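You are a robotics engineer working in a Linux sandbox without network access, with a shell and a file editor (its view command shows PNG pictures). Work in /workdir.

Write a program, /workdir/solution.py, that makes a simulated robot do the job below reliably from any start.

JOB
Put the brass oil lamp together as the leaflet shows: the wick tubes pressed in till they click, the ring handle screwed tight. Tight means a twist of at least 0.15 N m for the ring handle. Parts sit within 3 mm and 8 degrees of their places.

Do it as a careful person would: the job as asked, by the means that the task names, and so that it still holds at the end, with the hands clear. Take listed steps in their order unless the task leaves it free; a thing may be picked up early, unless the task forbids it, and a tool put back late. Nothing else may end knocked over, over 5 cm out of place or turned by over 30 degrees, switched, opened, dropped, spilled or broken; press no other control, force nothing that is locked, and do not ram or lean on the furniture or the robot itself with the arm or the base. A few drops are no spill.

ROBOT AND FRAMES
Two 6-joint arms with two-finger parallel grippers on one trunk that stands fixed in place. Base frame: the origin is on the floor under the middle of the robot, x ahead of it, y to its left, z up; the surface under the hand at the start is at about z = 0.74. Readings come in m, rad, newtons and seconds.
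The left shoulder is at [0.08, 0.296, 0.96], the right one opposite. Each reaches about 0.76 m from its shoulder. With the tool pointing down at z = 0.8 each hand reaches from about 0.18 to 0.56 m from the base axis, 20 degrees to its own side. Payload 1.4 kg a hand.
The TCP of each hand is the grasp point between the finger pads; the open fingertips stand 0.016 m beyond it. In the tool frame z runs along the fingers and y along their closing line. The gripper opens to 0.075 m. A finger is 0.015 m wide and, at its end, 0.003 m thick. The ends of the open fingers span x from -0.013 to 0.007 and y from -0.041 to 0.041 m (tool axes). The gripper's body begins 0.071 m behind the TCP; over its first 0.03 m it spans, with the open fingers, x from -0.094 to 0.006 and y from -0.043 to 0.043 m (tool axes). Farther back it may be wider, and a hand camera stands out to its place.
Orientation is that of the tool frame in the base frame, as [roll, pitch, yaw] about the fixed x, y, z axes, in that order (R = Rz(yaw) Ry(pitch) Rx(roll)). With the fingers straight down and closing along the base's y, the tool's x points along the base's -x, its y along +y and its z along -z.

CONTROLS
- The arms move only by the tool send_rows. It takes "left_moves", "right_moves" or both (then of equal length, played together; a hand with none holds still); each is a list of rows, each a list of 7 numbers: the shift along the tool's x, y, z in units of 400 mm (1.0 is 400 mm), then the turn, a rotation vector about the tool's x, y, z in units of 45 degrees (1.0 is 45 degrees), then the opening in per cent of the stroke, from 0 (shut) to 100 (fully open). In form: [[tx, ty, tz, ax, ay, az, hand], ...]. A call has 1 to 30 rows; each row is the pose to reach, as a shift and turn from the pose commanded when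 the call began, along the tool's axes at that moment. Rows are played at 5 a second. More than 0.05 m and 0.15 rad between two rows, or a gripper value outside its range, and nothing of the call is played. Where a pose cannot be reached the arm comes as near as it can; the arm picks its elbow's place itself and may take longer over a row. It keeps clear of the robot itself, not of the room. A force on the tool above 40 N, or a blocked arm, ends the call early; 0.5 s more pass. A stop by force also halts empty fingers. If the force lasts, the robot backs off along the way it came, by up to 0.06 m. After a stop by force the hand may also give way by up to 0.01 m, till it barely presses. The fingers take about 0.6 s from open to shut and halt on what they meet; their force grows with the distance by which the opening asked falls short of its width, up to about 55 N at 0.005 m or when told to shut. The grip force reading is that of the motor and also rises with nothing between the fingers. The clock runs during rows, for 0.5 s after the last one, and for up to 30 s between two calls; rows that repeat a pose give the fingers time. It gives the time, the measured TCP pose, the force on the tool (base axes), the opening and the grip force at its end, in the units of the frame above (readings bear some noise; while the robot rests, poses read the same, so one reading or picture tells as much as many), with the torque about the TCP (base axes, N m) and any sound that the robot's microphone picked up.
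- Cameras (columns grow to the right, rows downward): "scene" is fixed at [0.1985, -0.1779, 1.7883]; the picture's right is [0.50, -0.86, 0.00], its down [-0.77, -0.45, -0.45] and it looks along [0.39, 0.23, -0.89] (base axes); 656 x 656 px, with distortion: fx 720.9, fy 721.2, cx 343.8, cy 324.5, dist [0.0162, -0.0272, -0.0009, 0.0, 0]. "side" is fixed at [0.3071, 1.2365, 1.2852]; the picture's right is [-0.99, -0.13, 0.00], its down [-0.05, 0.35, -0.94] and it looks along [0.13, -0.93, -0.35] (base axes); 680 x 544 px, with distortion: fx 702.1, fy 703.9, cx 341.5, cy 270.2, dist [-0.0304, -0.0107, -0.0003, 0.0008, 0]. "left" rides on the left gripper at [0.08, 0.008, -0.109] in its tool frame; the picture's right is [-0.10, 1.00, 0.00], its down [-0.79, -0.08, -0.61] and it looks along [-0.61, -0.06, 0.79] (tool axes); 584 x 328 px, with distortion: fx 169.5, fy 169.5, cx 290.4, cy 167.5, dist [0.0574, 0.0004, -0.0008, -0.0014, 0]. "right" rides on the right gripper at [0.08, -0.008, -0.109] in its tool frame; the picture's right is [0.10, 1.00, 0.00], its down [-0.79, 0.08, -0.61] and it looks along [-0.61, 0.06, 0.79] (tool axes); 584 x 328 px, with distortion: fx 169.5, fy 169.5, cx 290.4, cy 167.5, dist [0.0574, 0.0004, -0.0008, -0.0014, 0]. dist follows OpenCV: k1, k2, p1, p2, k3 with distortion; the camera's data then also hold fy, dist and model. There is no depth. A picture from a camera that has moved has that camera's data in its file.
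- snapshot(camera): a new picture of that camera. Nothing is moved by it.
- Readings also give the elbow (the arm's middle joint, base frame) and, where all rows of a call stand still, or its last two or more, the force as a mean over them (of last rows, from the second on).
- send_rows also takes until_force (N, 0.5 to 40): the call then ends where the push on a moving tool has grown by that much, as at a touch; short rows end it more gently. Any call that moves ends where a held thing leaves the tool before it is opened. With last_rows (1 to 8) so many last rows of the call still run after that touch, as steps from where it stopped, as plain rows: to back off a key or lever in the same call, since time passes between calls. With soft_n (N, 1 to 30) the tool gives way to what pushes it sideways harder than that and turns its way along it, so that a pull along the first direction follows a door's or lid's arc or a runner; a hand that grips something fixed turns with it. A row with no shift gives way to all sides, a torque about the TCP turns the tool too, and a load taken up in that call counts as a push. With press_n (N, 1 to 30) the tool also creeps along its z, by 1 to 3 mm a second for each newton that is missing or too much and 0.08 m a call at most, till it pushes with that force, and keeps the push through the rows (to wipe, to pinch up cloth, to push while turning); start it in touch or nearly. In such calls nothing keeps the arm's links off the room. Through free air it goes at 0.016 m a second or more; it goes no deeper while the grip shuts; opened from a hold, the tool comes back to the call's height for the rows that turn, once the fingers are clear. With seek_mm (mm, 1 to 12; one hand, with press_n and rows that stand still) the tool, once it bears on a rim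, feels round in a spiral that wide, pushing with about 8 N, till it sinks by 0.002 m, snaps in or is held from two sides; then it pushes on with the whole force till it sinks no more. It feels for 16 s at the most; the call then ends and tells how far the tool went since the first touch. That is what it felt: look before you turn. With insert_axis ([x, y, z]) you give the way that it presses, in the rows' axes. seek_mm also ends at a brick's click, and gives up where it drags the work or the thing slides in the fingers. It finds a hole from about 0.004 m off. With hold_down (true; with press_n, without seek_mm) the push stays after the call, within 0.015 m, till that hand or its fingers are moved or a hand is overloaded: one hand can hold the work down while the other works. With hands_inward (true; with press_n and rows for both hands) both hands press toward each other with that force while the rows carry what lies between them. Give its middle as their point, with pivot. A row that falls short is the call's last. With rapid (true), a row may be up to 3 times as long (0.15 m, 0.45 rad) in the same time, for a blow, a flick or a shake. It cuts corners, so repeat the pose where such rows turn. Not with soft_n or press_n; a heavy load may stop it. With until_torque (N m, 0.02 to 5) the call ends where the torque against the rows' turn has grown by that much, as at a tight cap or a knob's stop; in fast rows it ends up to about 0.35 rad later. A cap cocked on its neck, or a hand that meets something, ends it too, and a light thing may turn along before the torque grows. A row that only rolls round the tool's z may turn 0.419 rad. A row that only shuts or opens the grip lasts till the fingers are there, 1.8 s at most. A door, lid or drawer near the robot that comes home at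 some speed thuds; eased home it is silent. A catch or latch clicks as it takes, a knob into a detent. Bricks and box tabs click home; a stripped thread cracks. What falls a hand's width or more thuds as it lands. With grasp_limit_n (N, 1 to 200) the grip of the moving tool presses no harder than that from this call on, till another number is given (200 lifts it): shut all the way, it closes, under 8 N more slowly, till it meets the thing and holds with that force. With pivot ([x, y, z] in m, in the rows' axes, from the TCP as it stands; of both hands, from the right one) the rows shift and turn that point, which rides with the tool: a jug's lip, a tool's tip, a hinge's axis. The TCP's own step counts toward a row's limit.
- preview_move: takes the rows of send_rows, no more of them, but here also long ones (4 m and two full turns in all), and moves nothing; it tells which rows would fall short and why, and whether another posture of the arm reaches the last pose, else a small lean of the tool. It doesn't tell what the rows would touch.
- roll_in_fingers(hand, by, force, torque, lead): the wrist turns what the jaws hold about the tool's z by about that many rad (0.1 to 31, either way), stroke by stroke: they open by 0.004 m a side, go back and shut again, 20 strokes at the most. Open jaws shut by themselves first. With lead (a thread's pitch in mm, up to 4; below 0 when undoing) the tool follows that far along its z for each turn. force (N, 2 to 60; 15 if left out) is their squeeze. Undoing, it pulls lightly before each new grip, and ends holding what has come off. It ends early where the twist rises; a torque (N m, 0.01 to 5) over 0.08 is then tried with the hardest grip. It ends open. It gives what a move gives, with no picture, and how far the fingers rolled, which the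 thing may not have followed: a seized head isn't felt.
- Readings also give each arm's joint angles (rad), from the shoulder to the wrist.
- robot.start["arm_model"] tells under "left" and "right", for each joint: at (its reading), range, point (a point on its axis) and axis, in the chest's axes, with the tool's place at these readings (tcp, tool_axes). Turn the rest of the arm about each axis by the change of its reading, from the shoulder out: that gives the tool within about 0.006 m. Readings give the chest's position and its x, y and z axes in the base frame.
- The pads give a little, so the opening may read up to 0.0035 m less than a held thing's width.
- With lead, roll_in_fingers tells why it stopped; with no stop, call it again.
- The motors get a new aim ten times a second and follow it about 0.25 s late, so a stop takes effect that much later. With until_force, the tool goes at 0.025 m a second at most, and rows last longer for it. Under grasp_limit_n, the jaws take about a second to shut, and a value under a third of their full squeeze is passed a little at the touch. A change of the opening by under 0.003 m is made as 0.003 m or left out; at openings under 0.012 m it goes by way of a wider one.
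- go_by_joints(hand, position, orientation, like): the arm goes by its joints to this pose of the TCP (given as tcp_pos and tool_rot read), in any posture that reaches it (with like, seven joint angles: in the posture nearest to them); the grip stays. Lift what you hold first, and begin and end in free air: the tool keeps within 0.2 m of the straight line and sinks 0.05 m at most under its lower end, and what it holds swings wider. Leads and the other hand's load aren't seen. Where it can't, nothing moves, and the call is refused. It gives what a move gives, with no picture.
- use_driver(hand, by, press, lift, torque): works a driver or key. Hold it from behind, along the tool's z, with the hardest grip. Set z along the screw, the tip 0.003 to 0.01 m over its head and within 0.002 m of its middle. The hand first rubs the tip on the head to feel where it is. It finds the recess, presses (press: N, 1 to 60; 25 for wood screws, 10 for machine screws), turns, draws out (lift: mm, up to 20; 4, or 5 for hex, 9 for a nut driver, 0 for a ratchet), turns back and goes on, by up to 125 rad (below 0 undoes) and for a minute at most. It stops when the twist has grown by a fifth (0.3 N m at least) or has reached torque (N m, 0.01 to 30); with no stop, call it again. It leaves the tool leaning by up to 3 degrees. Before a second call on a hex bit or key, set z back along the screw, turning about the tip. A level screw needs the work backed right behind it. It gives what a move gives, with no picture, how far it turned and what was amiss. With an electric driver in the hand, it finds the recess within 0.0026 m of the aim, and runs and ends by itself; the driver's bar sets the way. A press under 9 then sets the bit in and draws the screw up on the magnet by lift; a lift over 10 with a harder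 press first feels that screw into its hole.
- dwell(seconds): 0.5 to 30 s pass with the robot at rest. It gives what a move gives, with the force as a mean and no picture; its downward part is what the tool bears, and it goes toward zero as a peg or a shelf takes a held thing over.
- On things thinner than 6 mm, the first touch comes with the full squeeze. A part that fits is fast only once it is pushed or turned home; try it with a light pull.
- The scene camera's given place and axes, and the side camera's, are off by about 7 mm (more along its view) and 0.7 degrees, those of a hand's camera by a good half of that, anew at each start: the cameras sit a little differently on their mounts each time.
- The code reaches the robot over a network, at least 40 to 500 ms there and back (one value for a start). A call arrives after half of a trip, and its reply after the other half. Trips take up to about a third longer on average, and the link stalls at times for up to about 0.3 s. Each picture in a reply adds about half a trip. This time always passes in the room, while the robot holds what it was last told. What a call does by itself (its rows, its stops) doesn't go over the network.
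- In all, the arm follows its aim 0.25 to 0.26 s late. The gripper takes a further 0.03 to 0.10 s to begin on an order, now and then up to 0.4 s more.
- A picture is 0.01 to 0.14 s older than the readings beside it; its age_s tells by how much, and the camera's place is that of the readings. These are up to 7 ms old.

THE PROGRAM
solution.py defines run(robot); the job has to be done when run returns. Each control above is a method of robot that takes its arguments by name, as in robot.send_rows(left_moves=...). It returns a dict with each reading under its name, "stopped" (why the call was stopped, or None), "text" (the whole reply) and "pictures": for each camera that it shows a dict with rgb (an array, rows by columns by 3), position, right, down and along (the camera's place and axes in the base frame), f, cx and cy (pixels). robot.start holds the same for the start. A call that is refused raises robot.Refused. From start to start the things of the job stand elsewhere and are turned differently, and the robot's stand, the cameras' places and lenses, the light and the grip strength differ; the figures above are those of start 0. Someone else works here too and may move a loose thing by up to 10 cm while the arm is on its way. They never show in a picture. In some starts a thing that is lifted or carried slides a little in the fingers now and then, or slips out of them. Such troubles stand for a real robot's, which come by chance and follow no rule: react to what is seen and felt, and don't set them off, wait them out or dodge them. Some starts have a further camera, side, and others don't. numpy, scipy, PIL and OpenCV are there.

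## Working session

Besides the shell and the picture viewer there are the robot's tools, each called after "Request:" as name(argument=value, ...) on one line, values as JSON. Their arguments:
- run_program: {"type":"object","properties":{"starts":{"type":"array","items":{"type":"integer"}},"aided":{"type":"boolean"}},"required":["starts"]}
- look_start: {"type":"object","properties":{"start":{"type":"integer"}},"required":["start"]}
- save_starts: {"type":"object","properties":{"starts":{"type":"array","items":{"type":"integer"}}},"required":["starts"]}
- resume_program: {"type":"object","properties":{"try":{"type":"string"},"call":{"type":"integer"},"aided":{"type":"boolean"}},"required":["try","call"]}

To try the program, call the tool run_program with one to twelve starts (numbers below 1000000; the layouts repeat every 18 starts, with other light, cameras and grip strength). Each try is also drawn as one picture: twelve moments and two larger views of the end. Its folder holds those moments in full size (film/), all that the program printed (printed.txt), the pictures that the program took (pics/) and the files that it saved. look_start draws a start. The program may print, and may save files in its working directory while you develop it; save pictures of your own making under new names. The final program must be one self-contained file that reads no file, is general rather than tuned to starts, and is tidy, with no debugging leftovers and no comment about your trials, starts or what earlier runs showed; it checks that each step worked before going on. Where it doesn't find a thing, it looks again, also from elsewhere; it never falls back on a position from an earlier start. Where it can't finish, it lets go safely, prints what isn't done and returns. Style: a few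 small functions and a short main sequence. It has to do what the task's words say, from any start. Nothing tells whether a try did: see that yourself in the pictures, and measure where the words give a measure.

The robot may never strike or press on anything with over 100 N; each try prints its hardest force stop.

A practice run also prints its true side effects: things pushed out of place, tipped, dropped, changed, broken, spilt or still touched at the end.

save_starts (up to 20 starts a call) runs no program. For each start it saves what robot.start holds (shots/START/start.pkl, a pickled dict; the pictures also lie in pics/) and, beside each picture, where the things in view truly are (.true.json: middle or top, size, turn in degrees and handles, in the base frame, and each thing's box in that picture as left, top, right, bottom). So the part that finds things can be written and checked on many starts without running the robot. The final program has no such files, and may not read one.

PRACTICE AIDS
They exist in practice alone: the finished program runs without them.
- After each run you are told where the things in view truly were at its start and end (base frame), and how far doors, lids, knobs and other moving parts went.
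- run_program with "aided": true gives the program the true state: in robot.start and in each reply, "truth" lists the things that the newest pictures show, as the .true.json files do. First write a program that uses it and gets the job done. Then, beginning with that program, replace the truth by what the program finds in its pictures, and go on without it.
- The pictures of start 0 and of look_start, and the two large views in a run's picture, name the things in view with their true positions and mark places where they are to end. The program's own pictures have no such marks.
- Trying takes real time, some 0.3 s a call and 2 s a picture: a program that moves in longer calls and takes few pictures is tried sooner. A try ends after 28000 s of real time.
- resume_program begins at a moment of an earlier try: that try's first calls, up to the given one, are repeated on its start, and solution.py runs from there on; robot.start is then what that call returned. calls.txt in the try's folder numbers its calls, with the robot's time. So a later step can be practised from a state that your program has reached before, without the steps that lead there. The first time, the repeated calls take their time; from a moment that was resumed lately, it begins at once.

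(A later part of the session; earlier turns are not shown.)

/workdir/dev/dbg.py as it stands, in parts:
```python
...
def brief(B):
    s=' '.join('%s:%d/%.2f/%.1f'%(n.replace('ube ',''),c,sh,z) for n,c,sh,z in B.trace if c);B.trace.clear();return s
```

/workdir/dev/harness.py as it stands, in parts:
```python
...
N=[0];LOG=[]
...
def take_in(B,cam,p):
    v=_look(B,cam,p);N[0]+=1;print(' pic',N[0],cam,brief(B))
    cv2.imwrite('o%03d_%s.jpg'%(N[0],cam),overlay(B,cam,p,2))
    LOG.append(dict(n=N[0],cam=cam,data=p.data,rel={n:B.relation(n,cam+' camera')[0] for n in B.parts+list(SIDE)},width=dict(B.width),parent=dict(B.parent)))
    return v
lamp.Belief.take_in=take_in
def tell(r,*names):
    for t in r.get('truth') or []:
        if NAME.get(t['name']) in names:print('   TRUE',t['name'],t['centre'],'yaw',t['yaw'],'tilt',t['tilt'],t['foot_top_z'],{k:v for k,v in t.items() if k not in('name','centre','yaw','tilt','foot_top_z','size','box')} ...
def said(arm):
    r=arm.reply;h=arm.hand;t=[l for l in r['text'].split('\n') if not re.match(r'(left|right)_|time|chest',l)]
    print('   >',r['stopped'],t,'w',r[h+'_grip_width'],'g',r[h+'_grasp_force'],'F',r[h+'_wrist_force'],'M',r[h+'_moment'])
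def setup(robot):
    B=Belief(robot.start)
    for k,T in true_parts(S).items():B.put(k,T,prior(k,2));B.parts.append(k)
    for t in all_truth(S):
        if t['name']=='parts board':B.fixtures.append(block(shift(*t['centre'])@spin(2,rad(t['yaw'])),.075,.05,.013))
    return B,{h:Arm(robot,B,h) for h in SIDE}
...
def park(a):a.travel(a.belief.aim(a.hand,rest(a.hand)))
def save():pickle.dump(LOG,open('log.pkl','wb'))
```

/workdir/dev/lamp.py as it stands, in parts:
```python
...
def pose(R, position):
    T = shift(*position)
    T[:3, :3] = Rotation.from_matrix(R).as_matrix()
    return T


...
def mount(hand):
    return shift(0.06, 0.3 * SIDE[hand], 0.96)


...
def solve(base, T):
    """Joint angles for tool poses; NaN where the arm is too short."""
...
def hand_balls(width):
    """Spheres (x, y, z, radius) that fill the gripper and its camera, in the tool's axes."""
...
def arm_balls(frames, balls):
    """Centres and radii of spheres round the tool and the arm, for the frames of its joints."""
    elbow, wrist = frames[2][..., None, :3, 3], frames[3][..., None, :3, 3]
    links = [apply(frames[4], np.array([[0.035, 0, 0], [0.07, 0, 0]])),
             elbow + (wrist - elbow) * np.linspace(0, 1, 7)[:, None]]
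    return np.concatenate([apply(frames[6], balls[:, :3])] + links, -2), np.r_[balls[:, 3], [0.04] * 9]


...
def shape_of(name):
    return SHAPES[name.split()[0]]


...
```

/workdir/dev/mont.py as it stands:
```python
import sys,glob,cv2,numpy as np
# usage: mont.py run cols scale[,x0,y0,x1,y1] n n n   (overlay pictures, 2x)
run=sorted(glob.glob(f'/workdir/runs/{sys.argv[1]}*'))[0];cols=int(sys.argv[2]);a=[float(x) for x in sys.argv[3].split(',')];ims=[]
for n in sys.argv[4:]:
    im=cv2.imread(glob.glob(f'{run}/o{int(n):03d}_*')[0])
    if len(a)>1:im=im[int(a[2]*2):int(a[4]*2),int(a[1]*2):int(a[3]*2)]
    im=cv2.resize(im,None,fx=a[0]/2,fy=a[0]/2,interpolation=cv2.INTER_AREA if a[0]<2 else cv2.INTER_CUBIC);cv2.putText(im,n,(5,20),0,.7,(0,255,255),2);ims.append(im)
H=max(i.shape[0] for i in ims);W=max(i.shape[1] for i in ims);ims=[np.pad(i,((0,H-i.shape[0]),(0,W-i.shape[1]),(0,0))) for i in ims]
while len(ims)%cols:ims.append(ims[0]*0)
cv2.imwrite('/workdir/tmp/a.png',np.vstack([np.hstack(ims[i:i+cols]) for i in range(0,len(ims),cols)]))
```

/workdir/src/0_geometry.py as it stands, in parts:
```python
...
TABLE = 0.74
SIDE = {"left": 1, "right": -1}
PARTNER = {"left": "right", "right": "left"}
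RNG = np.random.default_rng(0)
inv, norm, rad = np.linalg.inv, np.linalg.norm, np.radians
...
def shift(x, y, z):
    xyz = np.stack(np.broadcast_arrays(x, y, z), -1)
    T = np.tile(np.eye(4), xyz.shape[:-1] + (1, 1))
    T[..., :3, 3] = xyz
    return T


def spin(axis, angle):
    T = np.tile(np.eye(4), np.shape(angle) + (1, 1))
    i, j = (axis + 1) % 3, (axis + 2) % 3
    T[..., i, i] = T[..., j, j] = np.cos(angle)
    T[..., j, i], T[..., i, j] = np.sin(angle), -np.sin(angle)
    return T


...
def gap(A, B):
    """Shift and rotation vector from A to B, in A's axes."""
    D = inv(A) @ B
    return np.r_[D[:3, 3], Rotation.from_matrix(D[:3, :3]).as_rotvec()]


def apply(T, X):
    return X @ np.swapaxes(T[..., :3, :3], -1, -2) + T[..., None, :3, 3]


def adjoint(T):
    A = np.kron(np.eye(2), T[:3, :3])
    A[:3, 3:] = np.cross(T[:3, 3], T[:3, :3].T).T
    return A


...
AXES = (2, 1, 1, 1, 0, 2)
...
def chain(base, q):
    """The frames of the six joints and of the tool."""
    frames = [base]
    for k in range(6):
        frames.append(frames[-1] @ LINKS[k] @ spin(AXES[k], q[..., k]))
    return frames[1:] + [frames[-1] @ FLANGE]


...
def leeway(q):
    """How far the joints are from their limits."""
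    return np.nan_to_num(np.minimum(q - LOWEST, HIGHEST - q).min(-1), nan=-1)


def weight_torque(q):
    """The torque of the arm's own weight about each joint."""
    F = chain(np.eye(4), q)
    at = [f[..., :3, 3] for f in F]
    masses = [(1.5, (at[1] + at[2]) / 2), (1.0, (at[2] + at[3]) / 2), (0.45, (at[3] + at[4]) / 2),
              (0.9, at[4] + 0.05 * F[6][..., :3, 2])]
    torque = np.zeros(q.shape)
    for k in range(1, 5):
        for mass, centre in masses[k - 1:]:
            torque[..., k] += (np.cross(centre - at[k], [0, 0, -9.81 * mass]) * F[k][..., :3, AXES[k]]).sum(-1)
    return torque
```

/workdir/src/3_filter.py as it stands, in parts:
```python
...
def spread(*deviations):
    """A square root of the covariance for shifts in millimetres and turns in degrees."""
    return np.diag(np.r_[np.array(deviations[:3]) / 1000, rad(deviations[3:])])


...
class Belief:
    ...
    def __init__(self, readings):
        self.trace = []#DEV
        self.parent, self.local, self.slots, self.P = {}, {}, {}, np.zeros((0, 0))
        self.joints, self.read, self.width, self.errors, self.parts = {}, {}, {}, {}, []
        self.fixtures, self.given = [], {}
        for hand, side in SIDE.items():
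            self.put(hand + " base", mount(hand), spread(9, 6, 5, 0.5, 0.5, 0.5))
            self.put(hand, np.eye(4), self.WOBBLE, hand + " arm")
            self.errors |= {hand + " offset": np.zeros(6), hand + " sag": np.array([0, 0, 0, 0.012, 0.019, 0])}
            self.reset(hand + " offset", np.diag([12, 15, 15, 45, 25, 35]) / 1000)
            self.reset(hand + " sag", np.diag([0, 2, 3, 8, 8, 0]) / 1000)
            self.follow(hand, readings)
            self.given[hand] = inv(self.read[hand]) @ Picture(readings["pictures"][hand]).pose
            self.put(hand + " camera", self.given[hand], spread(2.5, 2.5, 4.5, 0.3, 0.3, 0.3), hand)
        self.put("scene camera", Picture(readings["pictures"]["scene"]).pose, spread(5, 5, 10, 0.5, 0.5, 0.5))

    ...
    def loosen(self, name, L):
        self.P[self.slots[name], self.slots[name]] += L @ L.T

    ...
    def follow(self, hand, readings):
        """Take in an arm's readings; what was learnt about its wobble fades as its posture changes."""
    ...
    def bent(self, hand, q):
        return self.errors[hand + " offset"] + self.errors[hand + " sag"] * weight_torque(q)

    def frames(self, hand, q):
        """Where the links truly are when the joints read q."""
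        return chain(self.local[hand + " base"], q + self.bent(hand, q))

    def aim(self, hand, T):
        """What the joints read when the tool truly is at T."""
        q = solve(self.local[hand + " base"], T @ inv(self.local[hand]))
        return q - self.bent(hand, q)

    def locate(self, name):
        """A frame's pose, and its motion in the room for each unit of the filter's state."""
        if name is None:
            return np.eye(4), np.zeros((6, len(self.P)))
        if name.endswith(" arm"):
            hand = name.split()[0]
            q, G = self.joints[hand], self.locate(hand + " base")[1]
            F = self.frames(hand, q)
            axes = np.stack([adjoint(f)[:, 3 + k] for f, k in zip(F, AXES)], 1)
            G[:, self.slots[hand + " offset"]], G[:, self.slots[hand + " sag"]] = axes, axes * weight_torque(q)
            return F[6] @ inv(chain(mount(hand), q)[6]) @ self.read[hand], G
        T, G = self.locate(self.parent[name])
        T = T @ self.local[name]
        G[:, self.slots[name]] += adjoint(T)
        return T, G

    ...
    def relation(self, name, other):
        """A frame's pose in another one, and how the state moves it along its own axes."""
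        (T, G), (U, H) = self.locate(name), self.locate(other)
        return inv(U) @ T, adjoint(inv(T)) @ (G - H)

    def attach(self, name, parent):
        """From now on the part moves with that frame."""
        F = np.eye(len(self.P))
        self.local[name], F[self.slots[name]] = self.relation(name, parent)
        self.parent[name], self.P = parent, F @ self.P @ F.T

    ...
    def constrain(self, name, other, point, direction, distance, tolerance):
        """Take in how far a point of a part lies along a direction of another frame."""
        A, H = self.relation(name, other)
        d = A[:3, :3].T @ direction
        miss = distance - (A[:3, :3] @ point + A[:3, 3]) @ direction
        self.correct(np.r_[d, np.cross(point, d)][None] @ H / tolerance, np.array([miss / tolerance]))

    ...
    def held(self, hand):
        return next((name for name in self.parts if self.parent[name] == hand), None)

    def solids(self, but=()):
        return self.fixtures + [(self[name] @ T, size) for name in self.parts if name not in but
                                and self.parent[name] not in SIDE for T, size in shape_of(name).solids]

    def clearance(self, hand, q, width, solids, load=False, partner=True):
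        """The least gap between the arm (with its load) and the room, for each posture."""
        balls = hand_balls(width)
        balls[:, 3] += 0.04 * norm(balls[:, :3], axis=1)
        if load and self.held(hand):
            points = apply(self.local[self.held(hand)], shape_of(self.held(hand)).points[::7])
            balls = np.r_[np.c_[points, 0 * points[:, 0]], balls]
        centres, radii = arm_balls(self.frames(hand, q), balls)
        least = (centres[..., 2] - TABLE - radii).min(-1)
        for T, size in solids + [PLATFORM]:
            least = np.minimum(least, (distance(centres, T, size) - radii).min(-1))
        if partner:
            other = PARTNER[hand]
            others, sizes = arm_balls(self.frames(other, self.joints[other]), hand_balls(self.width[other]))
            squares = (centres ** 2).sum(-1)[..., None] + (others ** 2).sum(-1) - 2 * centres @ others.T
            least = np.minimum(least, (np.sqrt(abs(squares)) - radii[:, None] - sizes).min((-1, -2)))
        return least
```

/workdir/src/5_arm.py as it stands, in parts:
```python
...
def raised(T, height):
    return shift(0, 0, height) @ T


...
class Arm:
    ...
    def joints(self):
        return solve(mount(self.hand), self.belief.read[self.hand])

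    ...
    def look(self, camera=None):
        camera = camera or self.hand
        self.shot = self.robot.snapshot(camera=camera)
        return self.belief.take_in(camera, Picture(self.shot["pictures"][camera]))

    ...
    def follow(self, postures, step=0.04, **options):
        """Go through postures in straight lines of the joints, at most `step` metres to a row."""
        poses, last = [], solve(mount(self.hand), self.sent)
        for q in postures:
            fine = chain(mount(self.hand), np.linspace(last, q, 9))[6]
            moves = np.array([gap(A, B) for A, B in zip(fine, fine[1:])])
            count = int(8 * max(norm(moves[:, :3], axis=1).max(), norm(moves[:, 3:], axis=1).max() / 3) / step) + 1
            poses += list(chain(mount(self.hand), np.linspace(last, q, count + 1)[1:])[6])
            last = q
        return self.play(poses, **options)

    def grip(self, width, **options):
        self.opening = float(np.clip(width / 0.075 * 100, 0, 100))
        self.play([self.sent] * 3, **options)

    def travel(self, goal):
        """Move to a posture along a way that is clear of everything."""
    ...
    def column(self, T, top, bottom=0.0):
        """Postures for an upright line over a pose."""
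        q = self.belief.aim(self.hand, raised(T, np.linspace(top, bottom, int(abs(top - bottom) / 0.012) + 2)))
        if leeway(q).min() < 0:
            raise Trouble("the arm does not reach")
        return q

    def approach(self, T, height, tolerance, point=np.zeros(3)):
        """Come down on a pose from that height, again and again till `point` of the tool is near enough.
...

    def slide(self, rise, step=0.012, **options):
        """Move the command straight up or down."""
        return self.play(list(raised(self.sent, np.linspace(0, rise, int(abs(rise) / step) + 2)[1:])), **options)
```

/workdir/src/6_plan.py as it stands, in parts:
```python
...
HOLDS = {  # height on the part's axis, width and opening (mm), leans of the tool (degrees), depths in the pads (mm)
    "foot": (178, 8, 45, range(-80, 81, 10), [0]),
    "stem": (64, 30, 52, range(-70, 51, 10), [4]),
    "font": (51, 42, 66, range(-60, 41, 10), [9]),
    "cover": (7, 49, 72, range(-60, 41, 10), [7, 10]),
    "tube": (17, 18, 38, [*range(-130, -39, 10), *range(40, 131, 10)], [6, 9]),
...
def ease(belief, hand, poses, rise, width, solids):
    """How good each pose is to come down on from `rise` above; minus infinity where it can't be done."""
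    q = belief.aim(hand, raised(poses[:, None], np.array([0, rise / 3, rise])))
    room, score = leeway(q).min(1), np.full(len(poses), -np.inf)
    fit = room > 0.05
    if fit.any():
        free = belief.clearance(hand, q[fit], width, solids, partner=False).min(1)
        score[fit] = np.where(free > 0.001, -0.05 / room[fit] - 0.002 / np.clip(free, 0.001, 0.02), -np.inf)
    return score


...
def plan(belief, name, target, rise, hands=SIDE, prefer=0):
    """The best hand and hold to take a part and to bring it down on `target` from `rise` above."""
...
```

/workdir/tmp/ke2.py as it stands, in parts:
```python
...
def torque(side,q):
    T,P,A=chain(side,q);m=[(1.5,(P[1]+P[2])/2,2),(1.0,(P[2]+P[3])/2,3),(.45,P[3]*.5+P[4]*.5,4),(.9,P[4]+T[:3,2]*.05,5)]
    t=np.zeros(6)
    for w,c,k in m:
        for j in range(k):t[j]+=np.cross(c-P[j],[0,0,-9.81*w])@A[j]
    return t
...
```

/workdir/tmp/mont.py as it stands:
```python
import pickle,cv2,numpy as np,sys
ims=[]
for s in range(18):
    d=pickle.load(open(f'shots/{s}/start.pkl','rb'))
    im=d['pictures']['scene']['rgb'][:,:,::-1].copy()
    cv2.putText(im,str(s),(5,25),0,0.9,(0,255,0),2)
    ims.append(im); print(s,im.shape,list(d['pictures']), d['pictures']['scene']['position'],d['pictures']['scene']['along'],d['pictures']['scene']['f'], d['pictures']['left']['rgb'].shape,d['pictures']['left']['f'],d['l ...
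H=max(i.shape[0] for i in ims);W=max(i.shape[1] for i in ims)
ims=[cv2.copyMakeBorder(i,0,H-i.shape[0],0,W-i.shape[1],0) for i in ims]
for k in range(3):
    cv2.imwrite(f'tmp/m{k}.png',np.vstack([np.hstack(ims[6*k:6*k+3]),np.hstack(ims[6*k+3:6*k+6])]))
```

View /workdir/tmp/a.png

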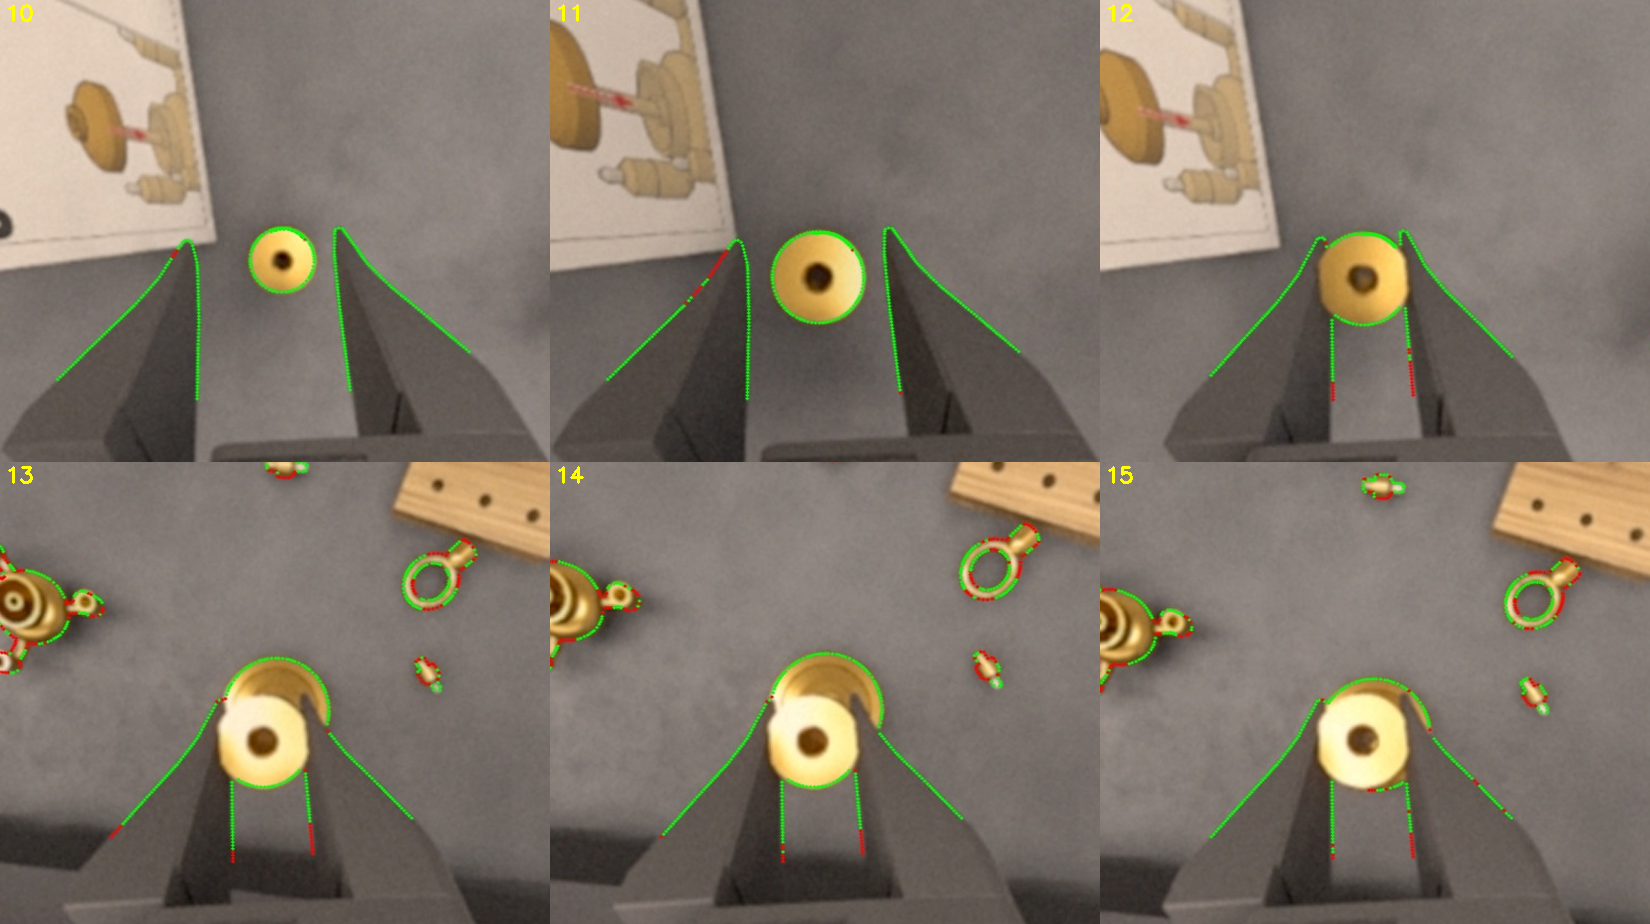

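```bash
cd /workdir
python - <<'E'
s=open('src/0_geometry.py').read()
i=s.index('def weight_torque')
s=s[:i]+'''def torque(F, mass, centre):
    """The torque of a weight about each joint of the frames F."""
    return np.stack([(np.cross(centre - f[..., :3, 3], [0, 0, -9.81 * mass]) * f[..., :3, axis]).sum(-1)
                     for f, axis in zip(F, AXES)], -1)


def weight_torques(q, load):
    """The torques of the hand's own weight and of a load (mass, place in the tool's axes)."""
    F = chain(np.eye(4), q)
    own = torque(F, 0.9, F[4][..., :3, 3] + 0.05 * F[6][..., :3, 2])
    own[..., :4] += torque(F, 0.45, (F[3][..., :3, 3] + F[4][..., :3, 3]) / 2)[..., :4]
    return own, torque(F, load[0], apply(F[6], load[1][None])[..., 0, :])


'''
open('src/0_geometry.py','w').write(s)
s=open('src/3_filter.py').read()
s=s.replace('self.errors[hand + " sag"] * weight_torque(q)','self.errors[hand + " sag"] * sum(weight_torques(q, self.load[hand]))')
s=s.replace('''            G[:, self.slots[hand + " offset"]], G[:, self.slots[hand + " sag"]] = axes, axes * weight_torque(q)
''','''            G[:, self.slots[hand + " offset"]] = axes
            G[:, self.slots[hand + " sag"]] = axes * sum(weight_torques(q, self.load[hand]))
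''')
s=s.replace("self.fixtures, self.given = [], {}","self.fixtures, self.given, self.load = [], {}, {hand: (0.0, np.zeros(3)) for hand in SIDE}")
s=s.replace("np.diag([0, 2, 3, 8, 8, 0])","np.diag([0, 2, 3, 8, 8, 8])")
s=s.replace('''    def clearance(self, hand, q, width, solids, load=False, partner=True):''','''    def clearance(self, hand, q, width, solids, load=False, partner=None):''')
s=s.replace('''        if partner:
            other = PARTNER[hand]
            others, sizes = arm_balls(self.frames(other, self.joints[other]), hand_balls(self.width[other]))
''','''        other = PARTNER[hand]
        for posture in [self.joints[other]] if partner is None else partner:
            others, sizes = arm_balls(self.frames(other, posture), self.balls(other, self.width[other], True))
''')
s=s.replace('''        balls = hand_balls(width)
        balls[:, 3] += 0.04 * norm(balls[:, :3], axis=1)
        if load and self.held(hand):
            points = apply(self.local[self.held(hand)], shape_of(self.held(hand)).points[::7])
            balls = np.r_[np.c_[points, 0 * points[:, 0]], balls]
        centres, radii = arm_balls(self.frames(hand, q), balls)
''','''        centres, radii = arm_balls(self.frames(hand, q), self.balls(hand, width, load))
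''')
s=s.replace('''    def clearance(''','''    def balls(self, hand, width, load):
        balls, name = hand_balls(width), self.held(hand)
        balls[:, 3] += 0.04 * norm(balls[:, :3], axis=1)
        points = apply(self.local[name], shape_of(name).points[::11]) if load and name else np.zeros((0, 3))
        return np.r_[np.pad(points, ((0, 0), (0, 1))), balls]

    def clearance(''')
open('src/3_filter.py','w').write(s)
s=open('src/5_arm.py').read()
s=s.replace('''        for q in postures:
''','''        for q in postures - weight_torques(np.array(postures), self.belief.load[self.hand])[1] / self.STIFFNESS:
''')
s=s.replace('''    SLACK = ''','''    STIFFNESS = np.array([80, 80, 80, 10, 10, 10])  # N m for each radian that a joint trails its command
    SLACK = ''')
s=s.replace('''    def slide(''','''    def lower(self, T, step=0.01, **options):
        """Move the tool along an upright line to T."""
        way = self.column(T, self.belief[self.hand][2, 3] - T[2, 3])
        slack = self.SLACK * np.clip((way[-1] - way[0]) / self.SLACK, -1, 1)
        return self.follow(way[1:] + self.trim + slack, step, **options)

    def slide(''')
open('src/5_arm.py','w').write(s)
s=open('src/6_plan.py').read().replace("partner=False","partner=[]")
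s=s.rstrip()+'''


def viewpoint(belief, hand, point, across, partner):
    """A posture from which this hand's camera sees a point closely and at right angles to `across`,
    clear of the other arm in each of the postures `partner`."""
    count, other = 6000, PARTNER[hand]
    bearing, height, roll, sideways, upward, far = RNG.uniform(
        [0, 0, -np.pi, -0.75, -0.3, 0.12], [2 * np.pi, 0.8, np.pi, 0.75, 0.55, 0.3], (count, 6)).T
    eye = shift(*point) @ spin(2, bearing) @ spin(1, np.pi / 2 + height) @ shift(0, 0, -far)
    q = belief.aim(hand, eye @ spin(2, roll) @ spin(0, -upward) @ spin(1, sideways) @ inv(belief.local[hand + " camera"]))
    score = (1 - (eye[:, :3, 2] @ across) ** 2) * np.cos(height) / (far + 0.1) - 0.15 * norm(q - belief.joints[hand], axis=1)
    usable = np.flatnonzero((leeway(q) > 0.1) & ((upward > 0.3) | (abs(sideways) > 0.55)))
    centres, radii = arm_balls(belief.frames(other, partner[0]), hand_balls(belief.width[other])[72:])
    for k in usable[np.argsort(-score[usable])]:
        sight = np.linspace(point, eye[k, :3, 3], 20)[2:]
        if ((norm(sight[:, None] - centres, axis=-1) - radii).min() > 0.008 and
                belief.clearance(hand, q[k], belief.width[hand], belief.solids(), partner=partner) > 0.025):
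            return q[k]
    return None


'''
open('src/6_plan.py','w').write(s)
s=open('dev/harness.py').read()
s=s.replace("def save():pickle.dump(LOG,open('log.pkl','wb'))","""CALLS=[]
_play=lamp.Arm.play
def play(a,poses,**k):
    ok=_play(a,poses,**k);CALLS.append(dict(hand=a.hand,sent=a.sent,load=a.belief.load[a.hand],opt=k,ok=ok,r={k:v for k,v in a.reply.items() if k not in('pictures','truth')}));return ok
lamp.Arm.play=play
def save():pickle.dump(LOG,open('log.pkl','wb'));pickle.dump(CALLS,open('calls.pkl','wb'))""")
s=s.replace("r'(left|right)_|time|chest'","r'(left|right)(_| joints)|time|chest|stop'").replace("print(' pic',N[0],cam,brief(B))","print(' pic',N[0],cam,brief(B),file=open('pics.txt','a'))")
s=s.replace("def tell(r,*names):\n","def tell(r,*names):\n    print('  pic',N[0])\n")
open('dev/harness.py','w').write(s)
E
cat > dev/phys.py <<'E'
from harness import *
MASS=dict(foot=(.8,.02),stem=(.25,.035),font=(.3,.028),cover=(.1,.01),tube=(.02,.016),ring=(.08,.025))
def pick(a,name,T):
    B=a.belief;k=name.split()[0];h,w,o,_,_=HOLDS[k];hold=inv(B[name])@T
    a.opening=o/.75;a.travel(B.aim(a.hand,raised(T,.05)));a.look()
    a.approach(B[name]@hold,.04,.002);a.look();a.grip(0);said(a)
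    B.attach(name,a.hand);B.loosen(name,adjoint(inv(B.local[name]))@spread(.7,3,.7,3,3,3))
    for z in(-.02,.02):B.constrain(name,a.hand,np.array([0,0,h/1000+z]),np.array([0,1,0]),0,.0004)
    T=B[a.hand];B.load[a.hand]=MASS[k][0],apply(B.local[name],np.array([[0,0,MASS[k][1]]]))[0]
    a.lower(raised(T,.05));a.play([a.sent]*4);said(a);print('  lifted',(B[a.hand][:3,3]-T[:3,3])*1000,a.reply[a.hand+'_mean force'])
    a.look();tell(a.shot,k);print(' est',B[name][:3,3],B[name][:3,2],'moved in hand',(gap(inv(hold),B.local[name])*[1e3,1e3,1e3,57,57,57]).round(1))
def goal(a,name,frame,U):
    B=a.belief;poses=frame@spin(2,rad(np.arange(0,360,1)))@inv(B.local[name])
    return poses[np.argmax((poses[:,:3,:3]*U[:3,:3]).sum((1,2)))]
def rel(B,name,to='foot'):
    R=B.relation(name,to)[0];print('  rel',(B[to][:3,:3]@R[:3,3]*1000).round(1),B[name][:3,2].round(3))
def drop(a,name,parent,up):
    B=a.belief;w=HOLDS[name.split()[0]][1]/1000;T=B[a.hand]
    B.load[a.hand]=0,np.zeros(3);a.trim*=0;a.follow([B.aim(a.hand,T)]*3,.01)
    B.attach(name,parent);a.grip(w+.016);B.loosen(name,spread(2,2,4,2,2,2));a.look();a.lower(raised(T,up),.02);a.look();tell(a.shot,'foot',name.split()[0]);print(' local',B.local[name][:3,3]*1000,B.local[name][:3,2])
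def watch(a,b,point,U,top,bottom):
    B=a.belief;w=np.cross(U[:3,1],[0,0,1]);q=viewpoint(B,b.hand,point,w/norm(w),a.column(U,top,bottom)[::3])
    if q is None:print('no viewpoint');return
    b.opening=0;b.travel(q)
E
cat > solution.py <<'E'
import sys;sys.path.insert(0,'/workdir/dev')
from phys import *
def run(robot):
  try:
    B,A=setup(robot)
    for a in A.values():park(a);a.look()
    a.look('scene')
    spot=shift(.31,0,TABLE)
    sc,h,T,U,lean=plan(B,'foot',spot,.04);a=A[h];print('foot',sc,h,lean)
    pick(a,'foot',T);U=goal(a,'foot',spot,U);a.travel(B.aim(h,raised(U,.05)));a.play([a.sent]*4);a.look();tell(a.shot,'foot');U=goal(a,'foot',spot,U);a.approach(raised(U,.015),.03,.01);a.lower(raised(U,-.003));said(a);drop(a,'foot',None,.05)
    B.constrain('foot',None,np.zeros(3),np.array([0,0,1]),TABLE,.0001)
    for name,z,pref in(('stem',.035,25),('font',.105,0),('cover',.161,0)):
        for a in A.values():park(a)
        rise=.194-z+.025
        sc,h,T,U,lean=plan(B,name,B['foot']@shift(0,0,z),rise,prefer=pref);a=A[h];b=A[PARTNER[h]];print(name,sc,h,lean)
        pick(a,name,T);top=lambda:goal(a,name,B['foot']@shift(0,0,.194),U)
        a.travel(B.aim(h,raised(top(),.03)));a.look();pt=B.local[name][:3,3]
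        watch(a,b,B['foot'][:3,3]+[0,0,.194],top(),.02,z-.194);b.look();tell(b.shot,'foot',name);rel(B,name)
        for k in range(4):
          a.approach(raised(top(),.005),.025,.0008,pt);a.look();b.look();tell(b.shot,'foot',name);rel(B,name)
          if norm(B.relation(name,'foot')[0][:2,3])>.0012 and k<2:continue
          a.lower(raised(top(),-.012),.004);said(a);B.loosen(name,spread(.5,.5,.5,1,1,1));b.look();tell(b.shot,'foot',name);rel(B,name)
          if B.relation(name,'foot')[0][2,3]<.190:break
          a.lower(raised(top(),.02))
        else:return
        a.lower(raised(top(),z-.194-.004),.008);said(a);a.look();b.look();tell(b.shot,'foot',name);rel(B,name)
        drop(a,name,'foot',rise);b.look()
    park(a)
  finally: save()
E
python dev/mk.py
```

```text
(no output)
```

Request:
run_program(starts=[1], aided=true)

```text
start 1: the program crashed; ended at 105 s after 60 calls; force stops 0; side effects: none; picture: runs/012_start1/film.png
truly, at the start (base frame, m): lamp foot middle [0.458, 0.081, 0.837], turned -80.0 degrees; lamp stem middle [0.596, 0.273, 0.775], turned 33.0 degrees; oil font middle [0.397, 0.262, 0.768], turned 129.0 degrees; font cover middle [0.427, -0.355, 0.753], turned 78.0 degrees; wick tube middle [0.543, 0.018, 0.749], turned -91.0 degrees; wick tube middle [0.586, 0.061, 0.749], turned -60.0 degrees; wick tube middle [0.362, -0.148, 0.749], turned -141.0 degrees; ring handle middle [0.457, -0.139, 0.748], turned -133.0 degrees; parts board middle [0.541, -0.172, 0.753], turned -104.0 degrees
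truly, at the end (base frame, m): lamp foot middle [0.314, -0.001, 0.837], turned -102.0 degrees; lamp stem middle [0.314, -0.002, 0.81], turned 121.0 degrees; oil font middle [0.397, 0.262, 0.768], turned 129.0 degrees; font cover middle [0.427, -0.355, 0.753], turned 78.0 degrees; wick tube middle [0.543, 0.018, 0.749], turned -91.0 degrees; wick tube middle [0.586, 0.061, 0.749], turned -60.0 degrees; wick tube middle [0.362, -0.148, 0.749], turned -141.0 degrees; ring handle middle [0.457, -0.139, 0.748], turned -133.0 degrees
   ]
stem -0.7162562996144372 left 30
   miss [-0.9  0.  -0.1] [ -1.   6. -13.   8.   2.   2.]
   > None [] w 0.0267 g 56.1 F [-3.2, -1.2, 1.5] M [0.03, 0.03, 0.03]
   > None [] w 0.0267 g 56.3 F [0.4, -0.1, -2.4] M [0.07, -0.04, -0.01]
  lifted [ 2.0882 -0.4925 54.6352] [0.61, -0.18, -1.99]
  pic 12
   TRUE lamp stem [0.598, 0.272, 0.83] yaw 34.0 tilt 2 [0.794, 0.865] 
 est [0.5974 0.275  0.7949] [-0.0008 -0.0109  0.9999] moved in hand [ 2.5  5.4  3.5  1.2 -0.9  1.1]
  pic 14
   TRUE lamp foot [0.314, -0.001, 0.837] yaw -102.0 tilt 0 [0.74, 0.934] 
   TRUE lamp stem [0.321, -0.006, 1.001] yaw 122.0 tilt 3 [0.965, 1.037] 
  rel [  6.1  -2.3 228.2] [-0.03  -0.008  1.   ]
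   miss [ 4.4 -3.   7.2] [  1.   2.   6.   4. -16.  -7.]
   miss [ 0.5 -0.4  0.5] [ -1.   3.   7.   6. -14.  -3.]
  pic 16
   TRUE lamp foot [0.314, -0.001, 0.837] yaw -102.0 tilt 0 [0.74, 0.934] 
   TRUE lamp stem [0.316, -0.004, 0.973] yaw 121.0 tilt 1 [0.937, 1.008] 
  rel [  0.9  -2.  199. ] [-0.005 -0.005  1.   ]
   miss [-0.5  0.6 -0.4] [  2.   6.   1.  10. -17.  -3.]
  pic 18
   TRUE lamp foot [0.314, -0.001, 0.837] yaw -102.0 tilt 0 [0.74, 0.934] 
   TRUE lamp stem [0.315, -0.002, 0.973] yaw 121.0 tilt 1 [0.937, 1.008] 
  rel [ -0.8  -0.1 198.7] [-0.006 -0.005  1.   ]
   > None [] w 0.0267 g 56.2 F [0.1, -1.4, 0.2] M [0.05, 0.01, 0.0]
  pic 19
   TRUE lamp foot [0.314, -0.001, 0.837] yaw -102.0 tilt 0 [0.74, 0.934] 
   TRUE lamp stem [0.315, -0.002, 0.959] yaw 121.0 tilt 1 [0.924, 0.994] 
  rel [ -0.7  -0.1 184.5] [-0.008 -0.03   1.   ]
   > None [] w 0.0267 g 56.2 F [-2.1, -0.1, 4.3] M [0.04, 0.16, 0.0]
  pic 21
   TRUE lamp foot [0.314, -0.001, 0.837] yaw -102.0 tilt 0 [0.74, 0.934] 
   TRUE lamp stem [0.314, -0.001, 0.81] yaw 121.0 tilt 1 [0.775, 0.845] 
  rel [ 1.  -1.6 35.8] [-0.009 -0.009  1.   ]
  pic 23
   TRUE lamp foot [0.314, -0.001, 0.837] yaw -102.0 tilt 0 [0.74, 0.934] 
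   TRUE lamp stem [0.314, -0.002, 0.81] yaw 121.0 tilt 0 [0.775, 0.845] 
 local [ 0.9591  0.8689 36.0188] [ 0.0101 -0.0038  0.9999]
Traceback (most recent call last):
  File "solution.py", line 15, in run
    sc,h,T,U,lean=plan(B,name,B['foot']@shift(0,0,z),rise,prefer=pref);a=A[h];b=A[PARTNER[h]];print(name,sc,h,lean)
    ^^^^^^^^^^^^^
TypeError: cannot unpack non-iterable NoneType object
```

```bash
cd /workdir; head -18 runs/012_start1/printed.txt | cut -c1-190; sed -n '14,21p' runs/012_start1/pics.txt; python dev/mont.py 012 2 1.6 14 16 19 21; cat > tmp/k2.py <<'E'
import sys;sys.path.insert(0,'dev')
from dbg import *
E=[];Tq=[];Fq=[]
for run in sys.argv[1:]:
  for c in pickle.load(open(glob.glob(f'runs/{run}*/calls.pkl')[0],'rb')):
    h=c['hand'];r=c['r']
    if not c['ok']:continue
    T=pose(Rotation.from_euler('xyz',r[h+'_tool_rot']).as_matrix(),r[h+'_tcp_pos']);q=solve(mount(h),T);e=solve(mount(h),c['sent'])-q
    F=chain(mount(h),q);J=np.stack([np.r_[np.cross(f[:3,k],T[:3,3]-f[:3,3]),f[:3,k]] for f,k in zip(F,AXES)],1)
    E.append(e);Tq.append(J.T@np.r_[r[h+'_wrist_force'],r[h+'_moment']])
    if c['load'][0]>0.5:print(c['load'][0],(e*1000).round(0),Tq[-1].round(2),weight_torques(q,c['load'])[1].round(2),r[h+'_wrist_force'])
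E=np.array(E);Tq=np.array(Tq)
for j in range(6):
    k=np.polyfit(E[:,j],Tq[:,j],1);print(j,k,np.std(Tq[:,j]-np.polyval(k,E[:,j])),np.std(Tq[:,j]))
E
python tmp/k2.py 012
```

```text
foot -0.530005556889756 left -20
   miss [-0.3  0.8 -0.9] [-2.  2. -7.  5.  5.  4.]
   > None [] w 0.0077 g 56.2 F [-0.2, -1.1, 2.5] M [0.12, 0.04, 0.07]
   > None [] w 0.0077 g 56.3 F [-3.1, 1.3, -13.0] M [-0.09, -0.09, -0.01]
  lifted [-2.5394  0.8479 42.5194] [-1.74, 1.36, -13.63]
  pic 6
   TRUE lamp foot [0.454, 0.083, 0.878] yaw -80.0 tilt 1 [0.78, 0.977] 
 est [0.4518 0.085  0.7823] [ 0.022  -0.0103  0.9997] moved in hand [ 0.6  0.3  1.6 -0.1  0.1  0.5]
  pic 7
   TRUE lamp foot [0.306, 0.005, 0.865] yaw -101.0 tilt 3 [0.765, 0.966] 
   miss [ -3.3   3.8 -11.1] [ -0. -14. -19.   5.  -1.  -3.]
   miss [-0.4  1.  -3.1] [  1. -22. -16.  -0.  -6.  -4.]
   miss [ 0.5  0.8 -0.7] [ -3. -25. -14.  -3.  -1.  -3.]
   > None [] w 0.0077 g 55.3 F [0.0, -0.7, -8.1] M [0.09, 0.15, -0.01]
  pic 9
   TRUE lamp foot [0.314, -0.001, 0.837] yaw -102.0 tilt 0 [0.74, 0.934] 
 local [311.642  -1.134 741.182] [ 0.0026 -0.0037  1.    ]
stem -0.7162562996144372 left 30
 pic 14 right right:84/0.98/2.4 foot:276/0.92/2.0 stem:192/0.57/3.5 font:86/0.86/1.0 t2:53/0.85/2.6
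 pic 15 left foot:50/1.00/1.5 stem:22/1.00/0.4 font:194/0.57/1.1 ring:98/0.87/0.8 cover:28/0.93/1.2 t1:31/0.52/0.5 t2:37/0.49/0.8 t3:40/0.80/0.4
 pic 16 right right:81/1.00/1.1 foot:274/0.92/1.4 stem:221/0.74/2.5 font:87/0.79/0.4 t2:56/0.86/1.0
 pic 17 left foot:52/1.00/0.7 stem:22/1.00/0.4 font:193/0.57/0.5 ring:107/0.87/0.6 cover:25/0.96/0.6 t1:30/0.57/0.6 t2:39/0.59/0.8 t3:41/0.76/0.7
 pic 18 right right:80/1.00/0.7 foot:271/0.89/2.3 stem:223/0.70/0.9 font:85/0.84/0.6 t2:57/0.84/1.1
 pic 19 right right:80/1.00/0.6 foot:245/0.95/0.9 stem:215/0.82/2.5 font:84/0.85/0.2 t2:57/0.88/0.5
 pic 20 left foot:123/0.98/1.6 font:232/0.72/2.6 ring:229/0.59/1.1 t1:59/0.69/1.1
 pic 21 right right:82/1.00/0.4 foot:188/0.85/0.4 stem:29/0.62/1.7 font:86/0.87/0.3 t2:57/0.84/0.2
0.8 [ -0. -58. -54. -36.   1.   2.] [-0.36  5.98  5.    1.51 -0.14  0.04] [ 0.    3.45  2.37  0.4   0.02 -0.  ] [-4.1, 1.4, -14.1]
0.8 [ -0. -58. -53. -37.   1.   2.] [-0.18  5.53  4.5   1.27 -0.08  0.02] [ 0.    3.45  2.37  0.4   0.02 -0.  ] [-3.1, 1.3, -13.0]
0.8 [ -6. -78. -41. -40.  14.  -1.] [-0.17  4.2   1.73 -1.1  -0.02 -0.02] [ 0.    2.94  2.29  0.32  0.05 -0.01] [3.5, -4.9, -11.8]
0.8 [ -5. -78. -41. -40.  10.   0.] [-0.21  4.51  2.57 -0.51 -0.05  0.05] [ 0.    2.94  2.29  0.32  0.04 -0.01] [1.8, -3.2, -12.6]
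0.8 [ -5. -41. -44. -46.   6.   2.] [ 0.22  4.09  3.13  0.37  0.08 -0.03] [ 0.    2.95  2.31  0.37 -0.    0.  ] [0.6, 0.2, -11.2]
0.8 [ -4. -49. -40. -61.   1.   3.] [ 0.07  4.63  3.71  0.62  0.01 -0.01] [ 0.    3.01  2.39  0.44 -0.    0.  ] [0.0, 0.3, -12.4]
0.8 [ -9. -51. -38. -66.   6.   4.] [-0.09  4.83  3.75  0.55 -0.01 -0.02] [ 0.    3.02  2.42  0.47  0.02 -0.01] [0.1, -0.4, -12.9]
0.8 [ -2. -45. -32. -66.   1.   1.] [-0.19  3.21  2.44  0.48 -0.13  0.03] [ 0.    3.06  2.45  0.52  0.01 -0.  ] [0.0, -0.7, -8.1]
0 [-2.7331 -0.0491] 0.4137494521552377 0.41385645105854696
1 [-66.1488   0.234 ] 0.9401518697777905 2.056638095041843
2 [-79.5182  -0.0227] 0.6722482668693905 1.6373013865815542
3 [-4.5066  0.1366] 0.6502149658953577 0.6578791386315213
4 [-3.3401  0.0122] 0.12270816140287204 0.12658164869312427
5 [-5.9208 -0.0176] 0.08089038963392621 0.08362452348633097
```

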